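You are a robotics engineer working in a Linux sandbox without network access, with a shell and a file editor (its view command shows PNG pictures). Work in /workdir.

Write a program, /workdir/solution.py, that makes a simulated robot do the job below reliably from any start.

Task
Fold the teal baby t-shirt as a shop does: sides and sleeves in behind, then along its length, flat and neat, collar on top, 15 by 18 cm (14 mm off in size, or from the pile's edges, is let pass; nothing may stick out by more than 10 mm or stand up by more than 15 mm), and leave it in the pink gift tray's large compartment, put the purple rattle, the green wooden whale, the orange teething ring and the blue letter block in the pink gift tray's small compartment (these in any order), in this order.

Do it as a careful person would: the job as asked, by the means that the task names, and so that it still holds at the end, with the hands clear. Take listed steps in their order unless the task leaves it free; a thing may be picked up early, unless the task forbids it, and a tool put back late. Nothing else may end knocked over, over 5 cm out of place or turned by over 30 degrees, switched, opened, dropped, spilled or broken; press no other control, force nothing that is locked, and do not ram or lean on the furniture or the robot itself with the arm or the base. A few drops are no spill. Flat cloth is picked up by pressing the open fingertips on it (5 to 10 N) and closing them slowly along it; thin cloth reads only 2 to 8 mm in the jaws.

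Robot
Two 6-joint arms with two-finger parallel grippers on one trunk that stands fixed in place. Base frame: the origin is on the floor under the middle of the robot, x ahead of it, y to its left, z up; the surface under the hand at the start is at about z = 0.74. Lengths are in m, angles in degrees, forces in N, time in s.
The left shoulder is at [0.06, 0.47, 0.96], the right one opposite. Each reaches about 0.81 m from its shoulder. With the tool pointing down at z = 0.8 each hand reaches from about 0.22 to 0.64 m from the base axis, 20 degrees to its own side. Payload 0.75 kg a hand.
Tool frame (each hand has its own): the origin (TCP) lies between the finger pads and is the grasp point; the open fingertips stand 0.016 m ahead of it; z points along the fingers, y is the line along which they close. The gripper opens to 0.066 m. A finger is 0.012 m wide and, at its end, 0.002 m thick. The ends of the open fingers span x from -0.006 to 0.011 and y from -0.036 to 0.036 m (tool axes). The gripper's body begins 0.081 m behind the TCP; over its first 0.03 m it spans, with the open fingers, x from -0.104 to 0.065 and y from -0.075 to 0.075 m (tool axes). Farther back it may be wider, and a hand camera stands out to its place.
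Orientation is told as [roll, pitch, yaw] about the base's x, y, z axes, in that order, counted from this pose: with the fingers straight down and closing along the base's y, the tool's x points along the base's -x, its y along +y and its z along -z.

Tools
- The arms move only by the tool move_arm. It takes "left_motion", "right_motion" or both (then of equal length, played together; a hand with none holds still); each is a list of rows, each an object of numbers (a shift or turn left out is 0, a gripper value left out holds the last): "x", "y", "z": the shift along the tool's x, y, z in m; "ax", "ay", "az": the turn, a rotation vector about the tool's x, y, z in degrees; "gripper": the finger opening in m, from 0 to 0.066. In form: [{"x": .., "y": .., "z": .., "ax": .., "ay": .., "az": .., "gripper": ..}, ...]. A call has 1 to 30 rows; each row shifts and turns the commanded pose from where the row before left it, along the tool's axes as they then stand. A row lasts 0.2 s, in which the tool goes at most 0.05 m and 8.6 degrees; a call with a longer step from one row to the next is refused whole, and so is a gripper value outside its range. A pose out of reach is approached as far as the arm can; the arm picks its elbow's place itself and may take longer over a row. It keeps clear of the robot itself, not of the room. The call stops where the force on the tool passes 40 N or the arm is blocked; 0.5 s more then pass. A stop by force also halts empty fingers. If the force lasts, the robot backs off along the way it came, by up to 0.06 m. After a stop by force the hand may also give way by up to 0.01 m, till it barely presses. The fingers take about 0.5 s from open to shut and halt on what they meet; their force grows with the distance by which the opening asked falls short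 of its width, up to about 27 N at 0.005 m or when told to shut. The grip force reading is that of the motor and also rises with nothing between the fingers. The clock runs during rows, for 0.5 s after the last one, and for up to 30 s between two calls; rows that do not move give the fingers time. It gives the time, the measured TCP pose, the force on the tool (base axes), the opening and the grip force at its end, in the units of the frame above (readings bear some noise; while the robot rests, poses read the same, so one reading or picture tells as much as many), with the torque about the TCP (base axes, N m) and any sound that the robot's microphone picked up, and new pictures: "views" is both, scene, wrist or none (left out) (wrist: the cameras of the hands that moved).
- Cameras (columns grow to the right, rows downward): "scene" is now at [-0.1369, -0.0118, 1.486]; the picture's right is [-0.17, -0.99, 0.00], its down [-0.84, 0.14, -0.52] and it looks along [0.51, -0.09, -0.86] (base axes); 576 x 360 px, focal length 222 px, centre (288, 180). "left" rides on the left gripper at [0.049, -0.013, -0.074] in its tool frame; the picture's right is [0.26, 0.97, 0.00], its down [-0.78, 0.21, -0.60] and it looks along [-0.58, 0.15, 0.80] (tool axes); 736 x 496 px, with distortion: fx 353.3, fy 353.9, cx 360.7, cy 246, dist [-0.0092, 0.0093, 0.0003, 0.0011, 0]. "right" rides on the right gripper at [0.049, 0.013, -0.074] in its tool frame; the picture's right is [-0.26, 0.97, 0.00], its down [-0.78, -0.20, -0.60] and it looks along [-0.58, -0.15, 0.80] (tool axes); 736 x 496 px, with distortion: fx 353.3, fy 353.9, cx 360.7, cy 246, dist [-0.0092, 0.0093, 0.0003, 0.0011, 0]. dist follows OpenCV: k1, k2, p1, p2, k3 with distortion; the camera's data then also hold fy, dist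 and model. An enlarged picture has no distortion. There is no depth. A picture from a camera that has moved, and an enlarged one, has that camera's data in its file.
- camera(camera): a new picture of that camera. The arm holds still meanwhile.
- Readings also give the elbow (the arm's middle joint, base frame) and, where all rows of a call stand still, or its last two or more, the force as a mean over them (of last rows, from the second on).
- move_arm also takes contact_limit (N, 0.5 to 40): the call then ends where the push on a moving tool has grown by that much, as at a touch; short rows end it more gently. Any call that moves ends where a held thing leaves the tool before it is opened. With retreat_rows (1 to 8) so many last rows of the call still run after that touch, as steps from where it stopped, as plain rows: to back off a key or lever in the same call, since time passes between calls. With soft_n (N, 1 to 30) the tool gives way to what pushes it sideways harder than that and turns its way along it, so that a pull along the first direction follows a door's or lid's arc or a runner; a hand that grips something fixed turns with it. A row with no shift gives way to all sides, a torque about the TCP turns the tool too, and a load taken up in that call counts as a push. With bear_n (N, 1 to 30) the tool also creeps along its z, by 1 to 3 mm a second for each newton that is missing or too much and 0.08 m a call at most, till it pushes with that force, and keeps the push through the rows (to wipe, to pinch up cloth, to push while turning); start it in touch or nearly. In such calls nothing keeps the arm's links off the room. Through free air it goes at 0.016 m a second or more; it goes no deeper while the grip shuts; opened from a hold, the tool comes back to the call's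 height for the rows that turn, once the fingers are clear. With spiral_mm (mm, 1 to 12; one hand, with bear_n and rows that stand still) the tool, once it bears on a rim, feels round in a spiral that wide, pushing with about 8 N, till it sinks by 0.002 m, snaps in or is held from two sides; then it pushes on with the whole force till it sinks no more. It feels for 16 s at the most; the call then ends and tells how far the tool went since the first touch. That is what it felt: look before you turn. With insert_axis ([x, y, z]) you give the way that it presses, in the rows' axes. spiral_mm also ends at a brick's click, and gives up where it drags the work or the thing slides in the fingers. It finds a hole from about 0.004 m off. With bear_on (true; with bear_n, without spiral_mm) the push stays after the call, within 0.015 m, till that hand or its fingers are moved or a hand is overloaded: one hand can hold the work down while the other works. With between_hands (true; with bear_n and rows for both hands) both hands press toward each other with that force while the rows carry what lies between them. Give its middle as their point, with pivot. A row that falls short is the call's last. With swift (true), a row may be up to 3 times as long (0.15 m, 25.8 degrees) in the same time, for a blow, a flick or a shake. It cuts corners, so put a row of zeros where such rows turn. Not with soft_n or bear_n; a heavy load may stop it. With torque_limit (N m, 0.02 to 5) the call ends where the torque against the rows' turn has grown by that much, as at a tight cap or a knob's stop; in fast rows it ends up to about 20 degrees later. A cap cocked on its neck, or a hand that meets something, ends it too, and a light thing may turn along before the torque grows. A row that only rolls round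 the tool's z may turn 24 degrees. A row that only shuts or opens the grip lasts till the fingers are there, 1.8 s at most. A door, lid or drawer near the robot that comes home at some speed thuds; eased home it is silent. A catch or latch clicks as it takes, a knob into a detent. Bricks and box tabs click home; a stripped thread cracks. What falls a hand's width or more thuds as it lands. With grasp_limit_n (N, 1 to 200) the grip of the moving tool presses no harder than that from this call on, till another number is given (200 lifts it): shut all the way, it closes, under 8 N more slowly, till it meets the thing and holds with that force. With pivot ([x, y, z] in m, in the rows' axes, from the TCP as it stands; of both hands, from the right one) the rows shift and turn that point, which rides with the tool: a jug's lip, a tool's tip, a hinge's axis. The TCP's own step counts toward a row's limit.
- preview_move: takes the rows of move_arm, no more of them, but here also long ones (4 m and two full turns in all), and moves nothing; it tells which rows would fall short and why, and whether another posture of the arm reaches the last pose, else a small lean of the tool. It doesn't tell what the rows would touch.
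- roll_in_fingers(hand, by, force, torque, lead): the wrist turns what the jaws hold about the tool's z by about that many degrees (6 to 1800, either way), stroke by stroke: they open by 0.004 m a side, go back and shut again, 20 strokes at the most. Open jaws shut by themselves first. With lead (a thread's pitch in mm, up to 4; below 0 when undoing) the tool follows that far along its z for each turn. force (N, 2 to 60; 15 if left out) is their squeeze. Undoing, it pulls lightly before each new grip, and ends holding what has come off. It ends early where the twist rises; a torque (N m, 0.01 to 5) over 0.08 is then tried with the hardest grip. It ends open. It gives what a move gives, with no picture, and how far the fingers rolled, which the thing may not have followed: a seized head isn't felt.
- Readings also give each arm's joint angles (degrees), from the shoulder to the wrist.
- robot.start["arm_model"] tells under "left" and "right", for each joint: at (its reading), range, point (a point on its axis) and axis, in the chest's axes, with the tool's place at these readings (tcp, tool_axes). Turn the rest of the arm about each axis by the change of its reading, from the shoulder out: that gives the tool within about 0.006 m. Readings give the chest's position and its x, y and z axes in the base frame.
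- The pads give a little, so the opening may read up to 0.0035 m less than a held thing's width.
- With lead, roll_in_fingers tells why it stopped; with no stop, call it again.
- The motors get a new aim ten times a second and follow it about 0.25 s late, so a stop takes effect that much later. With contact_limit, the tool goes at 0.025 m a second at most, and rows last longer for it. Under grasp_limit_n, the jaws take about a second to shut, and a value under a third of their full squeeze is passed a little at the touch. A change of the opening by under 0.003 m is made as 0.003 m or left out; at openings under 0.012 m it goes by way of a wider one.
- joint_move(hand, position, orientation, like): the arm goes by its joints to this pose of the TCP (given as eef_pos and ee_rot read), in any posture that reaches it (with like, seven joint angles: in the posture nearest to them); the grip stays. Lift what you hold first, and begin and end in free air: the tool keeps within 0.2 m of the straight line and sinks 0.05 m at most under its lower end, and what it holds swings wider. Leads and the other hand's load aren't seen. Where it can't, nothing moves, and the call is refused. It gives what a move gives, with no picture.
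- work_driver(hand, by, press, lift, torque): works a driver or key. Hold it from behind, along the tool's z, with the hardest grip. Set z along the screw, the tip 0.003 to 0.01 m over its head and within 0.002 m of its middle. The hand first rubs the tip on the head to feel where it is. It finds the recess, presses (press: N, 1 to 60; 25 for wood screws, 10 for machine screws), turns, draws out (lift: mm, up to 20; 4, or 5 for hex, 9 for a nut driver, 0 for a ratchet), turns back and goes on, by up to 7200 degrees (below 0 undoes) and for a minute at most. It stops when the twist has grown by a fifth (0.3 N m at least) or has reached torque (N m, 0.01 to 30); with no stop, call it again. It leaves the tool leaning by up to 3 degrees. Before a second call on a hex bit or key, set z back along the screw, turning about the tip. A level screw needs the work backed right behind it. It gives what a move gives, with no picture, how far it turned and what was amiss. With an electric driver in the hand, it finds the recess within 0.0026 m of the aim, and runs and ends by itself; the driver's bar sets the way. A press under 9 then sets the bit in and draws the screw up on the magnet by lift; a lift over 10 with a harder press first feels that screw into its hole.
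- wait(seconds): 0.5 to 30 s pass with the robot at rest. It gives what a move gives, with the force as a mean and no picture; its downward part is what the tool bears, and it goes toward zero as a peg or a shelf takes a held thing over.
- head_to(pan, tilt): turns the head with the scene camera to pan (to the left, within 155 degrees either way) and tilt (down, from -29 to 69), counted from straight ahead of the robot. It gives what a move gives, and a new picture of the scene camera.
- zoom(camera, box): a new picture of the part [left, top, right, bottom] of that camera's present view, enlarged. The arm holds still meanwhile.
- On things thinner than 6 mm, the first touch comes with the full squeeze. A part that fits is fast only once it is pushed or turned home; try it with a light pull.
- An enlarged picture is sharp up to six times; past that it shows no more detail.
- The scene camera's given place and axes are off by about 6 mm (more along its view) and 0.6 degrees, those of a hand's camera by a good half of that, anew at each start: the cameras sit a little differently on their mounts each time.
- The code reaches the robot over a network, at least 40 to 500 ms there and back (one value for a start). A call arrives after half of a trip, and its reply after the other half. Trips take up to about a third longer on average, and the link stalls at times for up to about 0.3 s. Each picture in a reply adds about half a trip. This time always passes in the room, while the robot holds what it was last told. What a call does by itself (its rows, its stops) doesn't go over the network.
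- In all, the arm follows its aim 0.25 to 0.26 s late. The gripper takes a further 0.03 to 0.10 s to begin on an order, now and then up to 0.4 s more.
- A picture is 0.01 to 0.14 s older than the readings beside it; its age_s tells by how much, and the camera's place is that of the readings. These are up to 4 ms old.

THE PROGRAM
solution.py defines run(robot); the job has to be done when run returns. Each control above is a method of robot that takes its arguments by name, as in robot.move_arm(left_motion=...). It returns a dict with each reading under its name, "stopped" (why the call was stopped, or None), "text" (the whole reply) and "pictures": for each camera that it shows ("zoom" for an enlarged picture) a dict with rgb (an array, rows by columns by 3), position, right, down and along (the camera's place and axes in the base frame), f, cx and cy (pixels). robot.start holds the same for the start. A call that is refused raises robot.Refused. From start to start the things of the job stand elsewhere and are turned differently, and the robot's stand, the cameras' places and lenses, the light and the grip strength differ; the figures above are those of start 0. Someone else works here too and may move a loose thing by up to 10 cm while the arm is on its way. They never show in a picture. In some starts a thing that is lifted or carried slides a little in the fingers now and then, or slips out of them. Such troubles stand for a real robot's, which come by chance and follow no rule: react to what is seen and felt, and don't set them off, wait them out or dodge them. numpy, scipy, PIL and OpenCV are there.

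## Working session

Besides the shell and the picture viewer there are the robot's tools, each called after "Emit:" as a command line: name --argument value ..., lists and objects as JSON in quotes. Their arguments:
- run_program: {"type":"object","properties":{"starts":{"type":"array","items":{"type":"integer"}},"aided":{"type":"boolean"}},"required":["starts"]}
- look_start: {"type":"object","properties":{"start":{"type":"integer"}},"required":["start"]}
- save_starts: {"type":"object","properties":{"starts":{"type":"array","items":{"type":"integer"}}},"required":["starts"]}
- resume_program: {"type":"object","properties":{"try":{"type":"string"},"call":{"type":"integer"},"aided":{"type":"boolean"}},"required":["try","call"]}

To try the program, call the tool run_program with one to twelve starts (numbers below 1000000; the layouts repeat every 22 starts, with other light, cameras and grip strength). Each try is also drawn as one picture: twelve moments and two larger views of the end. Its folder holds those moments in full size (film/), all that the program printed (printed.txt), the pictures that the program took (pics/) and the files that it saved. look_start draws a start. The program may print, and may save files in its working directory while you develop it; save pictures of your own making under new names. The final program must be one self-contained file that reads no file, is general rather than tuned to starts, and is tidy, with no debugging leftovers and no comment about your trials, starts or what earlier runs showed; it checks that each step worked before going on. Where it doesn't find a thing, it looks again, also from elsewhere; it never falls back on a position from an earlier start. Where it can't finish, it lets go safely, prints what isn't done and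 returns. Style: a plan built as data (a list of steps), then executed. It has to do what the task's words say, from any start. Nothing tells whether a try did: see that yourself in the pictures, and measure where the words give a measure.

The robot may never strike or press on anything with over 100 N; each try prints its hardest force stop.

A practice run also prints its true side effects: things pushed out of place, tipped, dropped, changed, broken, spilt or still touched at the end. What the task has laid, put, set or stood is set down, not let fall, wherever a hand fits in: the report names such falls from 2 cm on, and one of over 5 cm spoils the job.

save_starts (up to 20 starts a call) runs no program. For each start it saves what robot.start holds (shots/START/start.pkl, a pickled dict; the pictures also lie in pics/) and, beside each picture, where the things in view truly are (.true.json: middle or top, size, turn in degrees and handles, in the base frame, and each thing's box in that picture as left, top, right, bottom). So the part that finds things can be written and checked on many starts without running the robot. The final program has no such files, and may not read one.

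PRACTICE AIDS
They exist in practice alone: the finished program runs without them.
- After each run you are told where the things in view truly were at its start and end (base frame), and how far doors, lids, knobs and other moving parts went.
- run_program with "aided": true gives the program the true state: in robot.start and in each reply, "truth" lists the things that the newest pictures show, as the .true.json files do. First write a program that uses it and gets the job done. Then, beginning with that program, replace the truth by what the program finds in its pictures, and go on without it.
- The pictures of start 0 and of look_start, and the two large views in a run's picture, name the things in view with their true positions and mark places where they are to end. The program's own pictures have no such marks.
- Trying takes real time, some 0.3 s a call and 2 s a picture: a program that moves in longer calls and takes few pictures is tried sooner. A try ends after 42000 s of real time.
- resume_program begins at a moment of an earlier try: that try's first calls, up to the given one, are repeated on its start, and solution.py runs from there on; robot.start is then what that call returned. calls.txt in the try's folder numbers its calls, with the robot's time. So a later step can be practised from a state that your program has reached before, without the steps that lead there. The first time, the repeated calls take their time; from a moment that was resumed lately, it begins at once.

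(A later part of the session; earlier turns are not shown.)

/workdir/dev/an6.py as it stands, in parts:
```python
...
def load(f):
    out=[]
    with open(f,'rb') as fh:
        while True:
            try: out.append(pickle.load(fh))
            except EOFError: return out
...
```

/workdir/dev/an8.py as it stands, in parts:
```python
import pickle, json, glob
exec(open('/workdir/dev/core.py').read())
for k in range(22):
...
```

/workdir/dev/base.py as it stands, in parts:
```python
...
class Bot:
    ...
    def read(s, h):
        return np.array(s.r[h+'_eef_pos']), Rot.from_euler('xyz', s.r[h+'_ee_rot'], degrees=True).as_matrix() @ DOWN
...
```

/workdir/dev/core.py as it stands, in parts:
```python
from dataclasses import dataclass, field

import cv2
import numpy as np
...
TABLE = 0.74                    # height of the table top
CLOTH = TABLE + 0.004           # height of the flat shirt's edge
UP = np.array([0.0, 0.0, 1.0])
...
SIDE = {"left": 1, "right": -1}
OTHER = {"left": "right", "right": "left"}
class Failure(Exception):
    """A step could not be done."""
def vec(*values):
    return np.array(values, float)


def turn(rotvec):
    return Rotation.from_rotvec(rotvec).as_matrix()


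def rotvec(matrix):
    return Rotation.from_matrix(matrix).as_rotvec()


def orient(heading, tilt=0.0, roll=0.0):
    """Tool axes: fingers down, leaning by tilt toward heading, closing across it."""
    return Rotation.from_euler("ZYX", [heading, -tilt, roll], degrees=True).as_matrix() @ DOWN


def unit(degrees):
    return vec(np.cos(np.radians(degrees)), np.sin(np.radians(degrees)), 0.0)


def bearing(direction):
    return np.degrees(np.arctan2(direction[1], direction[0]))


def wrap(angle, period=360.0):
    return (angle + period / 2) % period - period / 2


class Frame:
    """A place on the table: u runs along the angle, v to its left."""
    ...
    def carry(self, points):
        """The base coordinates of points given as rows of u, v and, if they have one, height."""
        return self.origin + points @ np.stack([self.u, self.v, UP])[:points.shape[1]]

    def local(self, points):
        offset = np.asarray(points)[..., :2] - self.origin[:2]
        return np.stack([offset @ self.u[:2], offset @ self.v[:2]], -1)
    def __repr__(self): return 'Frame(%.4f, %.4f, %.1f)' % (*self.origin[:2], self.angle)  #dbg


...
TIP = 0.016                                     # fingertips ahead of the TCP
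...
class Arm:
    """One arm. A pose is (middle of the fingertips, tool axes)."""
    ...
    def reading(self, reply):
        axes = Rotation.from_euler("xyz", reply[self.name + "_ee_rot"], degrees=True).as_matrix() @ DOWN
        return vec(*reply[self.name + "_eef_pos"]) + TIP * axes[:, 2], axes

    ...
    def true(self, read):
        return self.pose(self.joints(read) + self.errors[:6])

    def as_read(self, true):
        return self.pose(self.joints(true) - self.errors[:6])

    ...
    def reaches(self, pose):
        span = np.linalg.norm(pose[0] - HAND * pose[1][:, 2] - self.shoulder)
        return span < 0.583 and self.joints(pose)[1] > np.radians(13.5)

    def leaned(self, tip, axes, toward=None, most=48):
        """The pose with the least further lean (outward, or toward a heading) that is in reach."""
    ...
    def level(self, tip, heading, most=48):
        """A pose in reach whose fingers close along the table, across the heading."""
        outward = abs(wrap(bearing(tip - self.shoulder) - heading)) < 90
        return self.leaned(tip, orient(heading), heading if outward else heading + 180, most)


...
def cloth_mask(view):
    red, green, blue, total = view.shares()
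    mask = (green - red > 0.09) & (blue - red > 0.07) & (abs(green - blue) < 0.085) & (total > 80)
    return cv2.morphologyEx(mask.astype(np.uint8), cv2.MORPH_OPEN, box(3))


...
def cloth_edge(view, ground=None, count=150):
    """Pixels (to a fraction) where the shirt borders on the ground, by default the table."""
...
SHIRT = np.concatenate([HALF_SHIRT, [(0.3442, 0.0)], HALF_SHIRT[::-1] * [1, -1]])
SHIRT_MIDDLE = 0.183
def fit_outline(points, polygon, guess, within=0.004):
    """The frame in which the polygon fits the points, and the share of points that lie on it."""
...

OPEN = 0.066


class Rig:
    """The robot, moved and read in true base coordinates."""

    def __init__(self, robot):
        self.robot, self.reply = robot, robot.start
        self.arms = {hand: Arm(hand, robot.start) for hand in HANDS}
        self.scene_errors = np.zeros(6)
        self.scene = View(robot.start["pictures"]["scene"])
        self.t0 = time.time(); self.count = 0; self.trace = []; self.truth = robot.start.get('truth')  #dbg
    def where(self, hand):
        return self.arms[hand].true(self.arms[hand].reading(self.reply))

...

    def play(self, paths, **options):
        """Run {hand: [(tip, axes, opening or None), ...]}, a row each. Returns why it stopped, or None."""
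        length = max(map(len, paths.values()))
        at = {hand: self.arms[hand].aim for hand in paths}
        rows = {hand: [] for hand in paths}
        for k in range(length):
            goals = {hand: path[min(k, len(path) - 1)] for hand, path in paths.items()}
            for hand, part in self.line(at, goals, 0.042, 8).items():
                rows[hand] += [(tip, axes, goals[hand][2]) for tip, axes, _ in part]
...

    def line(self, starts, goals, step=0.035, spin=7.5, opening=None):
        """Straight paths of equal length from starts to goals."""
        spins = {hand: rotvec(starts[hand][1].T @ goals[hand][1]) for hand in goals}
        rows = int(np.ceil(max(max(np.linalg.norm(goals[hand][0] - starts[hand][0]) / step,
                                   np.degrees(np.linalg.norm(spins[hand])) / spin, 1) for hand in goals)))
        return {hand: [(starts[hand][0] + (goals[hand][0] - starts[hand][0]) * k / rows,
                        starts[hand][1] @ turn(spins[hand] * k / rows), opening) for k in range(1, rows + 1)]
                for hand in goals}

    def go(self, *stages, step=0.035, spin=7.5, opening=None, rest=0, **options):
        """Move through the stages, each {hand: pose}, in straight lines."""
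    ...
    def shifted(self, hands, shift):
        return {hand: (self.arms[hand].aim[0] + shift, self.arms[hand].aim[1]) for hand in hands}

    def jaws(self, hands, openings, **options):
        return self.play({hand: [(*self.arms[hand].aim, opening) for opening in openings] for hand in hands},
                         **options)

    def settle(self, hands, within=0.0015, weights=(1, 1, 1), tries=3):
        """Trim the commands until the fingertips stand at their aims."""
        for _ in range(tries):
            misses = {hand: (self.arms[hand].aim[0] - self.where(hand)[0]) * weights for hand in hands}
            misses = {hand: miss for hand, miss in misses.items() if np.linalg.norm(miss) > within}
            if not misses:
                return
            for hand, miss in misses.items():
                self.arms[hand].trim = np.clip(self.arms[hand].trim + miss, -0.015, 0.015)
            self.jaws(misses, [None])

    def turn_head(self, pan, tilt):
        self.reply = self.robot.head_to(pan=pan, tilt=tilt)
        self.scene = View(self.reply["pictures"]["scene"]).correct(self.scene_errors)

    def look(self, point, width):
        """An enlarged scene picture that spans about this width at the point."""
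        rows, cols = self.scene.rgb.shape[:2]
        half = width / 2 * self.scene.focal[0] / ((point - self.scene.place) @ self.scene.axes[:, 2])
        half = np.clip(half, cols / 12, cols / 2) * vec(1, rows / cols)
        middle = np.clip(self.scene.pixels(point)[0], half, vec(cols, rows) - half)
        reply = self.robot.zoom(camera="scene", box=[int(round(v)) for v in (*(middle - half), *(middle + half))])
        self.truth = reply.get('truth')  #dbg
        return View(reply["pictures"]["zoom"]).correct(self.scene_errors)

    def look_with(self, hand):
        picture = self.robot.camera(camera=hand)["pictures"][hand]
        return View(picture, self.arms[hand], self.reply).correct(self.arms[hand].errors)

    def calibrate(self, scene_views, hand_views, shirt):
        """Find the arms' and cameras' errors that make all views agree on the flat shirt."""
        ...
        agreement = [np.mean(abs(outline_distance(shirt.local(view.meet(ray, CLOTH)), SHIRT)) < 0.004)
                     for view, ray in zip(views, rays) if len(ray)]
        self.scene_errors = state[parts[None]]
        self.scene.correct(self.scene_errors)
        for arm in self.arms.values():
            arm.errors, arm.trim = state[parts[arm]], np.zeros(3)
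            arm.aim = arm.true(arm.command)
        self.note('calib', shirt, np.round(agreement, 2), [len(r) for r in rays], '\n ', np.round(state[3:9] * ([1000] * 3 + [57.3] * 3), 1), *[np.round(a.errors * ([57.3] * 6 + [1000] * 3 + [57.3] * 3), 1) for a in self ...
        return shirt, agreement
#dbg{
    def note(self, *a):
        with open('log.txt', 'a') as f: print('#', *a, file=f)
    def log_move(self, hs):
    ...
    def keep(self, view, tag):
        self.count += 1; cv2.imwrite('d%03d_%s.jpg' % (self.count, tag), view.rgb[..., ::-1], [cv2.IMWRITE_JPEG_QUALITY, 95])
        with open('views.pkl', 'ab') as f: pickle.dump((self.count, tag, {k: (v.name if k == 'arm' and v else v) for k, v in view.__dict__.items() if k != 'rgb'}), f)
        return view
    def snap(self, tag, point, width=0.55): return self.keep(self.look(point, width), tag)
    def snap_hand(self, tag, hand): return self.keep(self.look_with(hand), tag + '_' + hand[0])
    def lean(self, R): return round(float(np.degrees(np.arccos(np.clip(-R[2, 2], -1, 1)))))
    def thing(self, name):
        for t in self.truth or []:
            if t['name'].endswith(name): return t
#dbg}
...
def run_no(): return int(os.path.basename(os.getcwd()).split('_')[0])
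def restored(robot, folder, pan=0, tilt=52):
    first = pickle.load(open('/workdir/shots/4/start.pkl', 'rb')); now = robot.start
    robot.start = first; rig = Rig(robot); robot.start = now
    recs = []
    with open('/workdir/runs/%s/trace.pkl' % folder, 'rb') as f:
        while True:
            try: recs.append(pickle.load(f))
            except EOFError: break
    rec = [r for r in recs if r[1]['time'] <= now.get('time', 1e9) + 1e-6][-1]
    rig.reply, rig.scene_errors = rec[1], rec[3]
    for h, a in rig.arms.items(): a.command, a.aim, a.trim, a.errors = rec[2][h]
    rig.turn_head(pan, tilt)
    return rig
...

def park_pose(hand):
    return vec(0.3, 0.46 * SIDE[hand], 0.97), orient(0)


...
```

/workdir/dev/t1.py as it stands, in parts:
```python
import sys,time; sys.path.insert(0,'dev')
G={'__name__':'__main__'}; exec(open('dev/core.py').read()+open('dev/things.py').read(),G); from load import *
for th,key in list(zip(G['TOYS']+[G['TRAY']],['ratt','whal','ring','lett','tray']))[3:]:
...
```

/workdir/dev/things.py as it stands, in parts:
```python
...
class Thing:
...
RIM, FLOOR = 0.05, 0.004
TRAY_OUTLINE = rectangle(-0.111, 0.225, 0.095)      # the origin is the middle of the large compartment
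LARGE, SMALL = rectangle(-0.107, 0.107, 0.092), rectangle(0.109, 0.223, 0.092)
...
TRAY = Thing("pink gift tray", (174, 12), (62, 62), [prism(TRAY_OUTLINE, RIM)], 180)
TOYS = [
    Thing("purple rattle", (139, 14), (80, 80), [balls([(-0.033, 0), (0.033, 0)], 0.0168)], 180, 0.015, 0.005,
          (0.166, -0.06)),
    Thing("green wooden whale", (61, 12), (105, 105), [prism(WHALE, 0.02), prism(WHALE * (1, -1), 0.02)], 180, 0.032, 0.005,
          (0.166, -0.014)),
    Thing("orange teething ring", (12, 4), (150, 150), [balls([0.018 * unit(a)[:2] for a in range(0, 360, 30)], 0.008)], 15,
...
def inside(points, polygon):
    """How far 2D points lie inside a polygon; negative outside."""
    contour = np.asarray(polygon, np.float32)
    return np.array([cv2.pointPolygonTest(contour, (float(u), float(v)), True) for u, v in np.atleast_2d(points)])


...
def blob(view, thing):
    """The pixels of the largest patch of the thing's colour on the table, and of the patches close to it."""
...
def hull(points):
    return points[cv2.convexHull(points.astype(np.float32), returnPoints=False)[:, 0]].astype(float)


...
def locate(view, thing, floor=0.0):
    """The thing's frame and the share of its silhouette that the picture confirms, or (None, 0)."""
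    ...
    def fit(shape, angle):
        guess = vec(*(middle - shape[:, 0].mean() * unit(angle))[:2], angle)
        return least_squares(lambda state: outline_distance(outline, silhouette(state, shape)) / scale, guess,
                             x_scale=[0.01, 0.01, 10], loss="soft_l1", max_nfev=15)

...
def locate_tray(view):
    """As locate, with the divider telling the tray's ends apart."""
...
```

```bash
cd /workdir; cp dev/core.py dev/core_old.py; cp dev/cloth.py dev/cloth_old.py; python3 - <<'E'
s=open('dev/core.py').read()
a=s.index('    def play(self'); b=s.index('    def line(self')
s=s[:a]+'''    def play(self, paths, may_stop=False, **options):
        """Run {hand: [(tip, axes, opening or None), ...]}, a row each. Returns why it stopped, if it may."""
        at = {hand: self.arms[hand].command for hand in paths}
        rows = {hand: [] for hand in paths}
        for k in range(max(map(len, paths.values()))):
            goals = {}
            for hand, path in paths.items():
                tip, axes, opening = path[min(k, len(path) - 1)]
                goals[hand] = *self.arms[hand].as_read((tip + self.arms[hand].trim, axes)), opening
            for hand, part in self.line(at, goals, 0.046, 8.4).items():
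                rows[hand] += [(tip, axes, goals[hand][2]) for tip, axes, _ in part]
            at = goals
        for first in range(0, max(map(len, rows.values())), 30):
            chunks = {hand: rows[hand][first:first + 30] for hand in paths}
            motions = {hand + "_motion": [motion_row(*pair) for pair in zip([self.arms[hand].command, *chunk], chunk)]
                       for hand, chunk in chunks.items()}
            self.reply = self.robot.move_arm(**motions, **options)
            for hand, chunk in chunks.items():
                arm = self.arms[hand]
                arm.command = chunk[-1][:2]
                if self.reply["stopped"] or hand + " hand out of reach" in self.reply["text"]:
                    arm.command, arm.trim = arm.reading(self.reply), np.zeros(3)
                tip, axes = arm.true(arm.command)
                arm.aim = tip - arm.trim, axes
            self.log_move(paths)  #dbg
            if self.reply["stopped"]:
                if may_stop:
                    return self.reply["stopped"]
                raise Failure(self.reply["stopped"].split(";")[0])
        return None

'''+s[b:]
s=s.replace('''OPEN = 0.066

''','''OPEN = 0.066


def motion_row(before, after):
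    """The row of move_arm that leads from a pose to (tip, axes, opening or None)."""
    shift = before[1].T @ (after[0] - TIP * after[1][:, 2] - before[0] + TIP * before[1][:, 2])
    spin = np.degrees(rotvec(before[1].T @ after[1]))
    row = {key: round(float(value), 6) for key, value in zip(("x", "y", "z", "ax", "ay", "az"), (*shift, *spin))}
    return row if after[2] is None else {**row, "gripper": float(after[2])}

''')
s=s.replace('''    def settle(self''','''    def untrim(self, hands):
        for hand in hands:
            self.arms[hand].trim = np.zeros(3)

    def settle(self''')
s=s.replace('''    def __repr__(self)''','''
    def toward(self, goal, share):
        return Frame(*(self.origin + share * (goal.origin - self.origin))[:2],
                     self.angle + share * wrap(goal.angle - self.angle))

    def near(self, other, distance, angle):
        return np.linalg.norm(self.origin - other.origin) < distance and abs(wrap(self.angle - other.angle)) < angle
    def __repr__(self)''')
s=s.replace("        self.truth = reply.get('truth')  #dbg\n","        self.truth = reply.get('truth') or self.truth  #dbg\n")
s=s.replace("    def snap_hand(self, tag, hand): return self.keep(self.look_with(hand), tag + '_' + hand[0])\n","""    def snap_hand(self, tag, hand): return self.keep(self.look_with(hand), tag + '_' + hand[0])
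    def shirt_truth(self, frame):
        t = self.thing('shirt')
        if t: self.note('truth top %.3f' % t['top_z'], 'corners', *[np.round(frame.local(p) * 1000).astype(int) for p in t['corners']], 'own', *[np.round([*frame.local(p) * 1000, p[2] * 1000 - 740]).astype(int) for p in t['own_corners']], 'neck', np.round(frame.local(t['neck']) * 1000).astype(int))
""")
a=s.index("def park_pose")
s=s[:a].rstrip()+'\n'
open('dev/core.py','w').write(s)
E
cat > dev/cloth.py <<'E'


# ------------------------------------------------------------- basic moves

def park(rig, hands, opening=None):
    rig.untrim(hands)
    rig.go({hand: (vec(0.3, 0.46 * SIDE[hand], 0.97), orient(0)) for hand in hands}, step=0.04, opening=opening)


def withdraw(rig, hands):
    """Lift the hands and park them, the one nearer to the robot first."""
    rig.untrim(hands)
    aims = {hand: rig.arms[hand].aim for hand in hands}
    rig.go({hand: rig.arms[hand].leaned(vec(*tip[:2], max(tip[2], TABLE + 0.11)), axes)
            for hand, (tip, axes) in aims.items()}, step=0.02)
    if len(hands) > 1:
        first = min(hands, key=lambda hand: aims[hand][0][0])
        rig.go(rig.shifted([first], vec(0, 0.14 * SIDE[first], 0.03)), step=0.04)
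    park(rig, hands)


def lower(rig, poses, heights, opening=None):
    """Bring the hands down over their poses in stages, trimming away what they miss sideways."""
    def above(height):
        return {hand: rig.arms[hand].leaned(tip + height * UP, axes) if height > 0.05 else (tip + height * UP, axes)
                for hand, (tip, axes) in poses.items()}
    rig.go(above(0.085), above(heights[0]), opening=opening)
    for height in heights[1:]:
        for hand in poses:
            arm = rig.arms[hand]
            arm.trim = np.clip(arm.trim + 0.8 * (arm.aim[0] - rig.where(hand)[0]) * (1, 1, 0), -0.012, 0.012)
        rig.go(above(height), step=0.01)


def press(rig, poses, force):
    """Press the fingertips down: lightly first, then in full from the height at which they have come to rest."""
    def pushing(push):
        return {hand: rig.arms[hand].pushing(pose, -push * UP) for hand, pose in poses.items()}
    rig.go(poses, pushing(3), step=0.006, rest=1)
    poses = {hand: (tip + UP * np.clip(rig.where(hand)[0][2] - tip[2] - 0.001, -0.003, 0.006), axes)
             for hand, (tip, axes) in poses.items()}
    rig.go(pushing(force), step=0.006, rest=1)


# ------------------------------------------------------------- cloth moves

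def slide(rig, frame, goal, spots, force=4):
    """Press the open hands on the cloth at {hand: (u, v, height)} and slide it from its frame to the goal."""
    def poses(at):
        return {hand: rig.arms[hand].level(at.at(*spot), at.angle - 45 * SIDE[hand]) for hand, spot in spots.items()}
    goal = frame.toward(goal, 1.05)     # the cloth trails a little
    start, end = poses(frame), poses(goal)
    lower(rig, start, [0.035, 0.017], OPEN)
    press(rig, start, force)
    offsets = {hand: rig.where(hand)[0] - start[hand][0] for hand in spots}
    rig.go(*[{hand: rig.arms[hand].pushing((tip + offsets[hand] * UP, axes), -force * UP)
              for hand, (tip, axes) in poses(frame.toward(goal, k)).items()} for k in (1 / 3, 2 / 3, 1)],
           step=0.012, spin=3)
    misses = {hand: (end[hand][0] + offsets[hand] - rig.where(hand)[0]) * (1, 1, 0) for hand in spots}
    rig.go({hand: (rig.arms[hand].aim[0] + misses[hand], rig.arms[hand].aim[1]) for hand in spots}, step=0.012)
    withdraw(rig, list(spots))


def pinch(rig, grasps, width, force):
    """Pinch up an edge with each hand, {hand: (point for the inner finger, outward direction, tool axes)}."""
    poses = {hand: (point + out * width / 2, axes) for hand, (point, out, axes) in grasps.items()}
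    lower(rig, poses, [0.036, 0.02, 0.009], width)
    press(rig, poses, force)
    for h in grasps: rig.snap_hand('press', h)  #dbg
    for _ in range(3):
        start = max(map(rig.opening, grasps))
        if not rig.jaws(grasps, [*np.arange(start - 0.005, 0.008, -0.005), 0.0, 0.0], may_stop=True):
            break
    rig.untrim(grasps)
    rig.go({hand: (rig.where(hand)[0] + 0.018 * UP, axes) for hand, (_, axes) in poses.items()}, step=0.01)
    for h in grasps: rig.snap_hand('shut', h)  #dbg
    check_hold(rig, grasps)


def check_hold(rig, hands):
    for hand in hands:
        if rig.opening(hand) < 0.0006:
            raise Failure(f"the {hand} hand holds no cloth")


def rolled(axes, out, degrees):
    """The axes turned so that the finger on the outward side stands lower."""
    return turn(np.radians(degrees) * np.cross(UP, out)) @ axes


def carry_over(rig, ends, apex, rows=18):
    """Take the pinched cloth along arches to the end poses."""
    paths = {}
    for hand, (last, end_axes) in ends.items():
        first, axes = rig.arms[hand].aim
        rise, paths[hand] = apex * np.linalg.norm(last - first) / 2, []
        for k in np.linspace(0, 1, rows + 1)[1:]:
            share = (1 - np.cos(np.pi * k)) / 2
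            tip = first + (last - first) * share + UP * rise * np.sin(np.pi * k)
            paths[hand].append((*rig.arms[hand].leaned(tip, axes @ turn(rotvec(axes.T @ end_axes) * share)), None))
    rig.play(paths)
    check_hold(rig, ends)


# -------------------------------------------------------- seeing the shirt

def search(rig, point, width):
    """Scene pictures to look for a thing in: round the point, then all over the table, then with the head turned."""
    yield rig.look(point, width)
    yield rig.look(vec(0.45, 0.03, TABLE), 1.4)
    for pan in (20, -20):
        rig.turn_head(pan, HEAD_TILT)
        view = rig.look(vec(0.45, 0.016 * pan, TABLE), 1.0)
        rig.turn_head(0, HEAD_TILT)
        yield view


def cloth_middle(view):
    count, labels, stats, _ = cv2.connectedComponentsWithStats(cloth_mask(view))
    if count < 2:
        return None
    rows, cols = np.nonzero(labels == 1 + stats[1:, 4].argmax())
    return view.points(vec(cols.mean(), rows.mean()), CLOTH)[0]


def folded_outline(folds):
    """The shirt's outline, cut along the folds {side: (slope, offset)}."""
    polygon = SHIRT
    for side, line in folds.items():
        beyond, cut = side * polygon[:, 1] - np.polyval(line, polygon[:, 0]), []
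        for k, point in enumerate(polygon):
            if beyond[k] * beyond[k - 1] < 0:
                cut.append(point + (polygon[k - 1] - point) * beyond[k] / (beyond[k] - beyond[k - 1]))
            if beyond[k] <= 0:
                cut.append(point)
        polygon = np.array(cut)
    return polygon


def find_shirt(rig, folds):
    """The frame of the shirt, flat but for the folds, with its origin in the middle of the hem."""
    for view in search(rig, vec(0.46, 0.02, TABLE), 0.75):
        rig.keep(view, 'shirt')  #dbg
        middle, edge = cloth_middle(view), cloth_edge(view, count=250)
        if middle is None or len(edge) < 40:
            continue
        fits = [fit_outline(view.points(edge, CLOTH), folded_outline(folds),
                            Frame(*(middle - SHIRT_MIDDLE * unit(angle))[:2], angle), 0.008) for angle in (0, -25, 25)]
        shirt, share = max(fits, key=lambda fit: fit[1])
        rig.note('shirt', shirt, round(share, 2))  #dbg
        if share > 0.6:
            return shirt
    raise Failure("the shirt is not to be seen lying flat")


def measure_fold(rig, guess, folds, side):
    """The shirt's frame as its other half shows it, and the line of the fold on this side (None if hidden)."""
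    view = rig.look(guess.at(0.17, 0), 0.6)
    rig.keep(view, 'fold')  #dbg
    points, shirt = view.points(cloth_edge(view, count=400), CLOTH), guess
    outline = folded_outline({other: line for other, line in folds.items() if other != side})
    for _ in range(2):
        half = points[side * shirt.local(points)[:, 1] < 0.02]
        if len(half) > 20:
            shirt, share = fit_outline(half, outline, shirt, 0.006)
    u, v = shirt.local(points).T
    on_fold = (side * v > 0.04) & (u > 0.02) & (u < 0.31)
    seen = on_fold.sum() > 20 and np.ptp(u[on_fold]) > 0.15
    line = np.polyfit(u[on_fold], side * v[on_fold], 1) if seen else None
    rig.note('fold', side, shirt, round(share, 2), len(points), None if line is None else (np.round(np.polyval(line, [0.03, 0.24]), 4), np.round([u[on_fold].min(), u[on_fold].max()], 2)))  #dbg
    return shirt, line


def measure_pack(view, guess, height):
    """The folded shirt's frame, with the origin in the middle of its near end, and its length and width."""
    points = view.points(cloth_edge(view, 1 - cloth_mask(view), 400), height)
    if len(points) < 40:
        raise Failure("the folded shirt is not to be seen")
    u, v = guess.local(points).T
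    v = v - (v.min() + v.max()) / 2
    flanks = [(side * v > 0.04) & (u > u.min() + 0.025) & (u < u.max() - 0.035) for side in (1, -1)]
    if min(flank.sum() for flank in flanks) < 5:
        raise Failure("the shirt does not lie as a pack")
    pack = Frame(*guess.origin[:2], guess.angle + np.degrees(np.mean([np.polyfit(u[k], v[k], 1)[0] for k in flanks])))
    u, v = pack.local(points).T
    middle = np.mean([np.median(v[flank]) for flank in flanks])
    end = np.median(u[(abs(v - middle) < 0.05) & (u < u.min() + 0.03)])
    return Frame(*pack.at(end, middle)[:2], pack.angle), u.max() - end, np.ptp(v)
E
cat > dev/job.py <<'E'


# ------------------------------------------------------------ the work plan

HEAD_TILT = 52
PACK_LENGTH, PACK_WIDTH, TOLERANCE = 0.18, 0.15, 0.014

# Where the things are brought so that both hands reach them.
FOLD_STATION = {"left": Frame(0.31, -0.071, 22), "right": Frame(0.295, 0.074, -15)}
PACK_STATION = Frame(0.27, 0.11, 0)
TRAY_FOR_SHIRT = Frame(0.43, -0.08, 0)
TRAY_FOR_TOYS = Frame(0.33, 0.07, 0)
TRAY_LANE = -0.345


@dataclass
class Job:
    """What is known of the work so far."""
    rig: Rig
    attempt: int = 0                            # at the present step
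    folds: dict = field(default_factory=dict)   # side: line of its fold
    toys: dict = field(default_factory=dict)    # toy: frame as last seen
    pack: Frame = None
    tray: Frame = None                          # as last seen
    home: Frame = None                          # where the tray belongs


# Places over the shirt from which the left hand's camera sees its outline: u, v, height, heading, tilt.
SURVEY = [(0.03, 0.19, 0.19, -40, 0), (0.03, 0.0, 0.13, 5, 0), (0.15, 0.09, 0.09, -30, 0),
          (0.21, 0.19, 0.11, -95, 0), (0.17, 0.0, 0.11, -50, 22)]


def survey(job):
    """Look at the flat shirt with all cameras, to learn how the arms and cameras truly stand."""
    rig = job.rig
    rig.turn_head(0, HEAD_TILT)
    park(rig, HANDS, OPEN)
    shirt = find_shirt(rig, {})
    scene_views = [rig.look(shirt.at(0.17, 0), 0.65)]
    hand_views = {hand: [] for hand in HANDS}
    for hand in HANDS:
        for u, v, height, heading, tilt in SURVEY:
            tip = shirt.at(u, v * SIDE[hand], height)
            tip[0] = max(tip[0], 0.28)
            rig.go({hand: rig.arms[hand].leaned(tip, orient(heading * SIDE[hand], tilt))}, step=0.04, rest=1)
            hand_views[hand].append(rig.look_with(hand))
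        park(rig, [hand])
    scene_views.append(rig.look(shirt.at(0.17, 0), 0.65))
    agreement = rig.calibrate(scene_views, hand_views, shirt)
    if min(agreement) < 0.5 or np.mean(agreement) < 0.85:
        raise Failure("the cameras do not agree on where the shirt lies")


# ---- the tray

def find_tray(job):
    for view in search(job.rig, job.tray.at(0.06, 0) if job.tray else vec(0.48, -0.3, TABLE), 0.7):
        tray, share = locate_tray(view)
        job.rig.keep(view, 'tray'); job.rig.note('tray', tray, round(share, 2), job.rig.thing('large compartment'))  #dbg
        if share > 0.5:
            break
    else:
        raise Failure("the tray is not to be seen")
    job.tray = tray
    return tray


def drag_tray(job, goal, within=0.012):
    """Take the tray by its right wall and slide it to the goal."""
    rig, arm = job.rig, job.rig.arms["right"]

    def pose(at):
        return {"right": arm.level(at.at(0.04, -0.0935, 0.03), at.angle)}

    for _ in range(3):
        tray = find_tray(job)
        if tray.near(goal, within, 4):
            return
        lower(rig, pose(tray), [0.055, 0.032], 0.03)
        rig.go(pose(tray), step=0.01)
        rig.jaws(["right"], [0.015, 0.0, 0.0], grasp_limit_n=15)
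        if 0.001 < rig.opening("right") < 0.008:
            rig.go(*[pose(tray.toward(goal, k)) for k in (1 / 3, 2 / 3, 1)], step=0.016, spin=3)
            rig.settle(["right"], 0.003, (1, 1, 0), 1)
            job.tray = goal
        rig.jaws(["right"], [0.024, 0.024], grasp_limit_n=200)
        withdraw(rig, ["right"])
    if not find_tray(job).near(goal, 2 * within, 8):
        raise Failure("the tray does not get to its place")


def make_room(job):
    """Move the tray and the toys out of the space that the folding needs."""
    tray = find_tray(job)
    job.home = job.home or tray
    if tray.carry(TRAY_OUTLINE)[:, 1].max() > TRAY_LANE + 0.105:
        drag_tray(job, Frame(np.clip(tray.origin[0], 0.36, 0.5), TRAY_LANE, 0))
    clear_toys(job, [station.carry(SHIRT) for station in FOLD_STATION.values()], 0.012)


def bring_tray_for_toys(job):
    clear_toys(job, [TRAY_FOR_TOYS.carry(TRAY_OUTLINE)], 0.025)
    drag_tray(job, TRAY_FOR_TOYS)


def return_tray(job):
    drag_tray(job, job.home, 0.015)


# ---- the shirt

FOLD_AT = vec(0.03, 0.24)           # where along the shirt a side fold is measured: by the hem, by the sleeve
HALF_WIDTH = vec(0.066, 0.072)      # to aim at there; the folds relax a little later on


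def bring_shirt(job, goal, spots):
    for _ in range(3):
        shirt = find_shirt(job.rig, job.folds)
        if shirt.near(goal, 0.013, 4):
            return shirt
        slide(job.rig, shirt, goal, spots)
    raise Failure("the shirt does not slide to its place")


def fold_side(job, hand):
    """Fold a side with its sleeve onto the back: this hand takes the cuff, the other one the seam by the hem."""
    rig, side, other = job.rig, SIDE[hand], OTHER[hand]
    if job.folds:
        shirt = bring_shirt(job, FOLD_STATION[hand], {other: (0.23, -0.045 * side, 0.01), hand: (0.12, 0.095 * side, 0.004)})
        shirt, line = measure_fold(rig, shirt, job.folds, -side)
        job.folds[-side] = job.folds[-side] if line is None else line
        wanted = HALF_WIDTH + np.clip(HALF_WIDTH - np.polyval(job.folds[-side], FOLD_AT), -0.006, 0.006)
    else:
        shirt = bring_shirt(job, FOLD_STATION[hand], {h: (0.17, 0.09 * SIDE[h], 0.004) for h in HANDS})
        wanted = HALF_WIDTH - 0.003
    depth = 0.016 + 0.003 * job.attempt
    grasps, creases = {}, {}
    for h, (u, v), skew in ((other, (0.018, 0.1356), 0), (hand, (0.229, 0.197), 32)):
        out = unit(shirt.angle + side * (90 + skew))
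        point = shirt.at(u, side * v, 0.002) - out * depth
        axes = rolled(orient(shirt.angle + side * skew), out, 8)
        grasps[h] = point, out, rig.arms[h].leaned(point + 0.01 * out, axes, shirt.angle)[1]
        creases[h] = shirt.local(point)

    def ends(lines, high=0.0):
        (hem_u, hem_v), (cuff_u, cuff_v) = creases[other], creases[hand]
        seam = shirt.at(hem_u, 2 * side * lines[0] - hem_v, 0.012 + high)
        cuff = shirt.at(cuff_u, 2 * side * lines[1] - cuff_v, (0.02 if job.folds else 0.012) + high)
        return {other: (seam, rolled(rig.arms[other].level(seam, shirt.angle)[1], side * shirt.v, -25)),
                hand: rig.arms[hand].level(cuff, shirt.angle - 32 * side, 42)}

    pinch(rig, grasps, depth + 0.007, 6)
    lines = wanted + vec(0.004, 0.008)
    carry_over(rig, ends(lines, 0.006), 0.8)
    for _ in range(3):
        shirt, line = measure_fold(rig, shirt, job.folds, side)
        excess = np.zeros(2) if line is None else np.polyval(line, FOLD_AT) - wanted
        lines = np.maximum(lines - np.clip(0.8 * excess, 0, 0.01), wanted - vec(0.016, 0.008))
        rig.note('wanted', wanted, 'lines', lines, 'tilts', [rig.lean(e[1]) for e in ends(lines).values()])  #dbg
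        rig.go(ends(lines), step=0.008)
        if excess.max() < 0.003:
            break
    for h in grasps: rig.snap_hand('end', h)  #dbg
    rig.jaws(HANDS, [0.012, 0.024, 0.024])
    withdraw(rig, HANDS)
    shirt, line = measure_fold(rig, shirt, job.folds, side)
    rig.shirt_truth(shirt)  #dbg
    if line is None or np.polyval(line, FOLD_AT).max() > 0.1:
        raise Failure("the side has not stayed folded")
    job.folds[side] = line


def find_pack(job):
    view = job.rig.look(job.pack.at(0.09, 0), 0.45)
    job.pack, length, width = measure_pack(view, job.pack, TABLE + 0.008)
    job.rig.keep(view, 'pack'); job.rig.note('pack', job.pack, 'len %.3f wid %.3f' % (length, width)); job.rig.shirt_truth(job.pack)  #dbg
    return length, width


def fold_length(job):
    """Take the hem at both sides and lay it on the shoulders."""
    rig, shirt = job.rig, find_shirt(job.rig, job.folds)
    depth = 0.022 + 0.003 * job.attempt

    def poses(u, height, middle, roll=0):
        return {hand: rig.arms[hand].leaned(shirt.at(u, middle + 0.046 * SIDE[hand], height), rolled(
            orient(shirt.angle - 90 * SIDE[hand], 30), -shirt.u, roll), shirt.angle) for hand in HANDS}

    hem, shoulders = np.polyval(job.folds[1] - job.folds[-1], [0.01, 0.33]) / 2
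    pinch(rig, {hand: (tip, -shirt.u, axes) for hand, (tip, axes) in poses(depth, 0.005, hem, 8).items()},
          depth + 0.007, 8)
    rig.go(poses(0.025, 0.04, hem, 8), step=0.012)
    view = rig.look(shirt.at(0.17, 0), 0.6)
    points = view.points(cloth_edge(view, count=400), CLOTH)
    shirt, share = fit_outline(points[shirt.local(points)[:, 0] > 0.12], folded_outline(job.folds), shirt, 0.006)
    rig.keep(view, 'lifted'); rig.note('lifted', shirt, share, 'tilts', [rig.lean(e[1]) for e in poses(0.346 - depth, 0.024, shoulders).values()])  #dbg
    carry_over(rig, poses(0.346 - depth, 0.024, shoulders), 0.55, 22)
    rig.settle(HANDS, 0.003, (1, 1, 0), 1)
    rig.snap('laid', shirt.at(0.27, 0), 0.4)  #dbg
    rig.jaws(HANDS, [0.014, 0.03, 0.03])
    rig.go({hand: rig.arms[hand].leaned(tip + vec(0, 0.015 * SIDE[hand], 0.07), axes)
            for hand in HANDS for tip, axes in [rig.arms[hand].aim]}, step=0.02)
    park(rig, HANDS)
    job.pack = Frame(*shirt.at(0.175, 0)[:2], shirt.angle)
    length, width = find_pack(job)
    if length > PACK_LENGTH + 0.04:
        raise Failure("the hem has not stayed on the shoulders")


def bring_pack(job):
    for _ in range(3):
        find_pack(job)
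        if job.pack.near(PACK_STATION, 0.016, 6):
            return
        slide(job.rig, job.pack, PACK_STATION, {"left": (0.08, 0.012, 0.012)}, 5)
        job.pack = PACK_STATION
    raise Failure("the folded shirt does not slide to its place")


# The way of the pack's folded end into the tray, u and height: the pack turns over as it is drawn across the rim.
LAY_IN = [(-0.135, 0.17), (-0.107, 0.155), (-0.05, 0.11), (-0.01, 0.07), (0.025, 0.035), (0.058, 0.017)]


def lay_in(job):
    """Lift the pack by its folded end and lay it in the large compartment, collar on top."""
    rig = job.rig
    drag_tray(job, TRAY_FOR_SHIRT)
    find_pack(job)
    pack, tray, depth = job.pack, job.tray, 0.03 + 0.003 * job.attempt

    def poses(at, u, height, roll=0):
        return {hand: rig.arms[hand].leaned(at.at(u, 0.048 * SIDE[hand], height), rolled(
            orient(heading, 30), -at.u, roll), heading) for hand in HANDS for heading in [at.angle - 90 * SIDE[hand]]}

    pinch(rig, {hand: (tip, -pack.u, axes) for hand, (tip, axes) in poses(pack, depth, 0.008, 9).items()},
          depth + 0.01, 8)
    rig.go(poses(pack, 0.015, 0.04), poses(pack, 0.02, 0.12), poses(pack, 0.02, 0.2), step=0.015)
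    rig.snap('hang', pack.at(0.02, 0, 0.12), 0.45)  #dbg
    rig.go(poses(tray, LAY_IN[0][0], 0.22), step=0.02, spin=4)
    check_hold(rig, HANDS)
    rig.go(*[poses(tray, u, height) for u, height in LAY_IN], step=0.012)
    rig.settle(HANDS, 0.003, (1, 1, 0), 1)
    rig.jaws(HANDS, [0.016, 0.03, 0.04, 0.04])
    rig.go(poses(tray, 0.06, 0.05), poses(tray, 0.06, 0.13), step=0.012)
    park(rig, HANDS)
#dbg{
    rig.snap('done', tray.at(0, 0), 0.35); rig.shirt_truth(tray)
    rig.go({'right': rig.arms['right'].leaned(tray.at(0.06, -0.02, 0.16), orient(tray.angle))}, opening=OPEN, step=0.04, rest=1); rig.snap_hand('top', 'right')
    rig.go({'right': rig.arms['right'].leaned(tray.at(-0.06, -0.02, 0.16), orient(tray.angle, -15))}, step=0.04, rest=1); rig.snap_hand('top', 'right')
    park(rig, ['right'])
#dbg}


# ---- the toys

BODY = np.array([(0.065, 0, -0.097), (-0.104, 0, -0.097), (0, 0.085, -0.097), (0, -0.085, -0.097)])
ROBOT_FRONT, ROOM_LEFT = 0.178, 0.66    # the gripper's body stays between these


def footprint(toy, frame):
    return hull(frame.carry(toy.shapes[0])[:, :2])


def find_toy(job, toy):
    """Look for a toy with the scene camera, and with the left hand's where the robot hides the table."""
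    rig = job.rig
    last = job.toys[toy].origin if toy in job.toys else vec(0.45, 0.35, TABLE)
    for view in search(rig, last, 0.8):
        frame, _ = locate(view, toy)
        if frame:
            view = rig.look(frame.origin, 0.3)
            closer, share = locate(view, toy)
            rig.keep(view, toy.name.split()[-1]); rig.note(toy.name, closer, round(share, 2), rig.thing(toy.name))  #dbg
            job.toys[toy] = closer or frame
            return job.toys[toy]
    for y in (0.5, 0.36, 0.22, 0.08):
        rig.go({"left": (vec(0.27, y, TABLE + 0.13), orient(0, -25))}, opening=OPEN, step=0.04, rest=1)
        frame, _ = locate(rig.look_with("left"), toy)
        if frame:
            job.toys[toy] = frame
            return frame
    raise Failure(f"the {toy.name} is not to be seen")


def jaw_opening(toy):
    return min(OPEN, toy.width + 0.024)


def in_free_space(pose):
    body = pose[0] + BODY @ pose[1].T
    return body[:, 0].min() > ROBOT_FRONT and body[:, 1].max() < ROOM_LEFT


def grip_pose(toy, frame, axes, opening, floor=0.0):
    """The pose in which the fingers flank the toy's middle and stay off the ground."""
    middle = toy.shapes[0][:, 2].mean()
    height = max(toy.grip, 0.002 + abs(axes[2, 1]) * opening / 2 + abs(axes[2, 0]) * 0.008)
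    return frame.at(0, 0, floor + middle) + axes[:, 2] * (middle - height) / -axes[2, 2], axes


def choose_grip(job, toy, frame):
    """The most upright pose in reach for gripping the toy, with its fingers clear of the things around."""
    arm, opening = job.rig.arms["left"], jaw_opening(toy)
    others = [footprint(other, seen) for other, seen in job.toys.items() if other is not toy]
    others.append(footprint(TRAY, job.tray))
    azimuth, options = bearing(frame.origin - arm.shoulder), []
    for heading in frame.angle + np.arange(0, 360, toy.period):
        if abs(wrap(heading - azimuth)) > 115:
            continue
        for skew, lean in product((0, -20, 20) if toy.period > 45 else (0,), range(0, 49, 3)):
            if options and lean + abs(skew) > min(cost for cost, _ in options):
                continue
            for toward in {azimuth, 180, heading + skew, heading + skew + 180}:
                axes = turn(np.radians(lean) * unit(toward - 90)) @ orient(heading + skew)
                pose = grip_pose(toy, frame, axes, opening)
                if arm.reaches(pose) and in_free_space(pose):
                    fingers = [(pose[0] + side * (opening / 2 + 0.004) * axes[:, 1])[:2] for side in (1, -1)]
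                    crowding = max(max(inside(fingers, other).max() + 0.012, 0) for other in others)
                    options.append((lean + abs(skew) + 90 * abs(axes[2, 1]) + 3000 * crowding
                                    + abs(wrap(heading - azimuth)) / 15, pose))
    if not options:
        raise Failure(f"the {toy.name} is out of reach")
    return min(options, key=lambda option: option[0])[1]


def pick(job, toy):
    """Grip a toy and lift it a little. Returns the tool's pitch along the toy."""
    rig, arm = job.rig, job.rig.arms["left"]
    pose = choose_grip(job, toy, job.toys[toy])
    for _ in range(4):
        tip, axes = pose
        hover = tip + 0.03 * UP - 0.045 * axes[:, 2], axes
        stepped_back = hover[0] + 0.025 * axes[:, 0], axes
        hover = arm.leaned(*(stepped_back if in_free_space(stepped_back) else hover))
        rig.go({"left": arm.leaned(hover[0] + 0.04 * UP, axes)}, {"left": hover}, opening=OPEN, step=0.04, rest=1)
        view = rig.look_with("left")
        frame, share = locate(view, toy)
        rig.keep(view, 'hover'); rig.note('hover', frame, round(share, 2))  #dbg
        if frame is None:
            raise Failure(f"the {toy.name} is no longer where it was")
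        job.toys[toy], pose = frame, choose_grip(job, toy, frame)
        if share > 0.6 and np.linalg.norm(pose[0] - tip) < 0.015:
            break
    tip, axes = pose
    rig.note('grip lean', rig.lean(axes), 'roll %.0f' % np.degrees(axes[2, 1]))  #dbg
    rig.go({"left": (tip - 0.04 * axes[:, 2], axes)}, opening=jaw_opening(toy), step=0.02)
    rig.settle(["left"], 0.002, (1, 1, 0), 1)
    rig.go({"left": pose}, step=0.008)
    rig.settle(["left"], 0.003, tries=1)
    rig.jaws(["left"], [toy.width + 0.006, 0.0, 0.0], grasp_limit_n=20)
    rig.untrim(["left"])
    rig.go({"left": arm.leaned(tip + 0.03 * UP, axes)}, step=0.015)
    rig.snap_hand('held', 'left')  #dbg
    if abs(rig.opening("left") - toy.width) > 0.01:
        raise Failure(f"the hand has missed the {toy.name}")
    return np.degrees(np.arcsin(-axes[2, 0]))


def set_down(job, toy, frame, pitch, floor=0.0, by_way_of=()):
    """Carry the gripped toy over the points to the frame, and let go of it on the ground."""
    rig, arm = job.rig, job.rig.arms["left"]
    axes = arm.leaned(frame.at(0, 0, floor + toy.grip), orient(frame.angle, pitch))[1]
    tip, axes = grip_pose(toy, frame, axes, toy.width, floor)
    high = tip[2] + 0.066
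    way = [(rig.arms["left"].aim[0], rig.arms["left"].aim[1]), *[(point, axes) for point in by_way_of], (tip, axes)]
    rig.go(*[{"left": arm.leaned(vec(*point[:2], high + 0.008), turned)} for point, turned in way], step=0.025)
    rig.settle(["left"], 0.002, (1, 1, 0), 2)
    rig.snap('over', tip, 0.3)  #dbg
    if abs(rig.opening("left") - toy.width) > 0.01:
        raise Failure(f"the {toy.name} has slipped from the hand")
    for height in (0.03, 0.012, 0.0):
        rig.go({"left": (tip + height * UP, axes)}, step=0.01)
        miss = rig.where("left")[0] - arm.aim[0]
        if miss[2] > 0.014:
            raise Failure(f"the {toy.name} has met something on its way down")
        arm.trim = np.clip(arm.trim - miss * (0.6, 0.6, 0), -0.012, 0.012)
    rig.settle(["left"], 0.002, (0, 0, 1), 1)
    rig.snap_hand('down', 'left')  #dbg
    rig.jaws(["left"], [min(OPEN, rig.opening("left") + 0.012)] * 2, grasp_limit_n=200)
    rig.go({"left": (tip - 0.03 * axes[:, 2], axes)}, {"left": arm.leaned(tip - 0.03 * axes[:, 2] + 0.06 * UP, axes)},
           step=0.015)
    rig.untrim(["left"])
    job.toys[toy] = frame


def free_spot(job, toy):
    """The nearest place left of the work space that is well clear of the other toys."""
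    spots = [vec(x, y, TABLE) for x in np.arange(0.33, 0.54, 0.02) for y in np.arange(0.33, 0.52, 0.02)]

    def cost(spot):
        room = min(-inside(spot[:2], footprint(other, seen))[0] for other, seen in job.toys.items() if other is not toy)
        return np.linalg.norm(spot - job.toys[toy].origin) - 20 * min(room, 0.07)

    return Frame(*min(spots, key=cost)[:2], 0)


def clear_toys(job, outlines, margin):
    """Set those toys aside that lie within the margin of any of the outlines."""
    for toy in TOYS:
        find_toy(job, toy)
    for toy in TOYS:
        if any(inside(footprint(toy, job.toys[toy]), outline[:, :2]).max() > -margin for outline in outlines):
            pitch = pick(job, toy)
            set_down(job, toy, free_spot(job, toy), pitch)
    park(job.rig, ["left"])


def is_stowed(job, toy):
    """Whether the scene camera shows the toy down in the small compartment."""
    view = job.rig.look(job.tray.at(0.166, 0), 0.3)
    job.rig.keep(view, 'stowed'); job.rig.note(job.rig.thing(toy.name))  #dbg
    pixels = blob(view, toy)
    return pixels is not None and inside(job.tray.local(view.points(pixels.mean(0), TABLE + 0.02)), SMALL)[0] > 0


def stow(job, toy):
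    """Put a toy in its place in the small compartment."""
    rig, tray = job.rig, find_tray(job)
    if not is_stowed(job, toy):
        find_toy(job, toy)
        pitch = pick(job, toy)
        if not -20 < pitch < 35:
            set_down(job, toy, free_spot(job, toy), pitch)
            pitch = pick(job, toy)
        set_down(job, toy, Frame(*tray.at(*toy.place)[:2], tray.angle), np.clip(pitch, 0, 15), FLOOR,
                 [tray.at(toy.place[0], 0.16)])
        park(rig, ["left"])
        if not is_stowed(job, toy):
            raise Failure(f"the {toy.name} is not in the small compartment")


# ---- running it

def let_go(rig):
    """Lower what the hands hold until it rests, open them and take them away."""
    low = [hand for hand in HANDS if rig.where(hand)[0][2] < 0.95 or abs(rig.where(hand)[0][1]) < 0.4]
    holding = [hand for hand in low if rig.reply[hand + "_grasp_force"] > 5 and rig.opening(hand) > 0.0006]
    if holding:
        drop = min(rig.where(hand)[0][2] for hand in holding) - TABLE - 0.008
        rig.go(rig.shifted(holding, -max(drop, 0) * UP), step=0.01, contact_limit=12, may_stop=True)
    for hand in low:
        rig.jaws([hand], [min(OPEN, rig.opening(hand) + 0.016)] * 2, grasp_limit_n=200, may_stop=True)
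    if low:
        withdraw(rig, low)


def make_plan():
    """The steps in their order: what each is for, the function that does and checks it, and its arguments."""
    return [
        ("survey the flat shirt", survey),
        ("make room for the folding", make_room),
        ("fold the left side and sleeve in", fold_side, "left"),
        ("fold the right side and sleeve in", fold_side, "right"),
        ("fold the shirt along its length", fold_length),
        ("bring the folded shirt near", bring_pack),
        ("lay the shirt in the large compartment", lay_in),
        ("bring the tray to the toys", bring_tray_for_toys),
        *[(f"put the {toy.name} in the small compartment", stow, toy) for toy in TOYS],
        ("put the tray back", return_tray),
    ]


def carry_out(job, purpose, action, *arguments):
    """Do a step, afresh where it fails. Returns whether it is done."""
    for job.attempt in range(4):
        job.rig.note('STEP', purpose, job.attempt); save_job(job, purpose)  #dbg
        try:
            action(job, *arguments)
            return True
        except (Failure, job.rig.robot.Refused) as trouble:
            print(f"Trying to {purpose}: {trouble}")
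            job.rig.note('FAILED', trouble)  #dbg
            try:
                let_go(job.rig)
            except (Failure, job.rig.robot.Refused) as trouble:
                print(f"Taking the hands away: {trouble}")
    return False


def run(robot):
    job, plan = Job(Rig(robot)), make_plan()
    job, plan = dev_setup(job, plan, robot)  #dbg
    for number, step in enumerate(plan):
        if not carry_out(job, *step):
            print("Not done:", "; ".join(purpose for purpose, *_ in plan[number:]))
            return
    print("Done.")
#dbg{
def save_job(job, purpose):
    rig = job.rig
    F = lambda f: f and (*f.origin[:2], f.angle)
    state = dict(purpose=purpose, reply={k: v for k, v in rig.reply.items() if k not in ('pictures', 'truth')}, arms={h: dict(a.__dict__) for h, a in rig.arms.items()}, scene_errors=rig.scene_errors,
                 folds=job.folds, toys={t.name: F(f) for t, f in job.toys.items()}, frames={k: F(getattr(job, k)) for k in ('pack', 'tray', 'home')}, calls=CALLS[0])
    with open('job.pkl', 'ab') as f: pickle.dump(state, f)
    rig.note('CALL', CALLS[0])
CALLS = [0]
class Counting:
    def __init__(self, robot): self.__dict__['robot'] = robot
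    def __getattr__(self, name):
        v = getattr(self.robot, name)
        if name in ('start', 'Refused'): return v
        def call(**kw):
            CALLS[0] += 1
            return v(**kw)
        return call
def load_job(robot, folder, calls):
    with open('/workdir/runs/%s/job.pkl' % folder, 'rb') as f:
        while True:
            st = pickle.load(f)
            if st['calls'] == calls: break
    rig = Rig.__new__(Rig); rig.robot = Counting(robot); rig.reply = st['reply']; rig.scene_errors = st['scene_errors']; CALLS[0] = calls
    rig.arms = {}
    for h, d in st['arms'].items(): rig.arms[h] = Arm.__new__(Arm); rig.arms[h].__dict__.update(d)
    rig.t0 = time.time(); rig.count = 0; rig.truth = None
    rig.turn_head(0, HEAD_TILT)
    job = Job(rig, 0, st['folds'], {t: Frame(*st['toys'][t.name]) for t in TOYS if t.name in st['toys']}, *[f and Frame(*f) for f in st['frames'].values()])
    return job, st['purpose']
#dbg}
E
python3 - <<'E'
s=open('/workdir/dev/core.py').read()
s=s.replace("from dataclasses import dataclass, field\n","from dataclasses import dataclass, field\nfrom itertools import product\n")
s=s.replace("        return shirt, agreement\n","        return agreement\n")
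a=s.index("def restored"); b=s.index("#dbg}",a); s=s[:a]+s[b:]
open('/workdir/dev/core.py','w').write(s)
E
cat > dev/mk.sh <<'E'
#!/bin/bash
# usage: mk.sh 'python body of dev_setup'
cd /workdir
cat dev/core.py dev/things.py dev/cloth.py dev/job.py > solution.py
cat >> solution.py <<F
def dev_setup(job, plan, robot):
    job.rig.robot = Counting(robot)
$1
    return job, plan
F
python3 -m pyflakes solution.py 2>/dev/null || python3 -c "import ast;ast.parse(open('solution.py').read())"
E
chmod +x dev/mk.sh; grep -n "Rig(robot)" solution.py dev/job.py | head; head -20 runs/020_start1/calls.txt
```

```text
solution.py:465:    robot.start = first; rig = Rig(robot); robot.start = now
solution.py:644:    rig = Rig(robot)
dev/job.py:481:    job, plan = Job(Rig(robot)), make_plan()
1 1.4 s head_to
2 4.6 s move_arm
3 4.9 s zoom
4 5.4 s zoom
5 7.9 s move_arm
6 8.1 s camera
7 10.6 s move_arm
8 10.9 s camera
9 12.9 s move_arm
10 13.2 s camera
11 16.1 s move_arm
12 16.4 s camera
13 18.9 s move_arm
14 19.1 s camera
15 22.4 s move_arm
16 24.9 s move_arm
17 25.2 s camera
18 27.8 s move_arm
19 28.0 s camera
20 30.1 s move_arm
```

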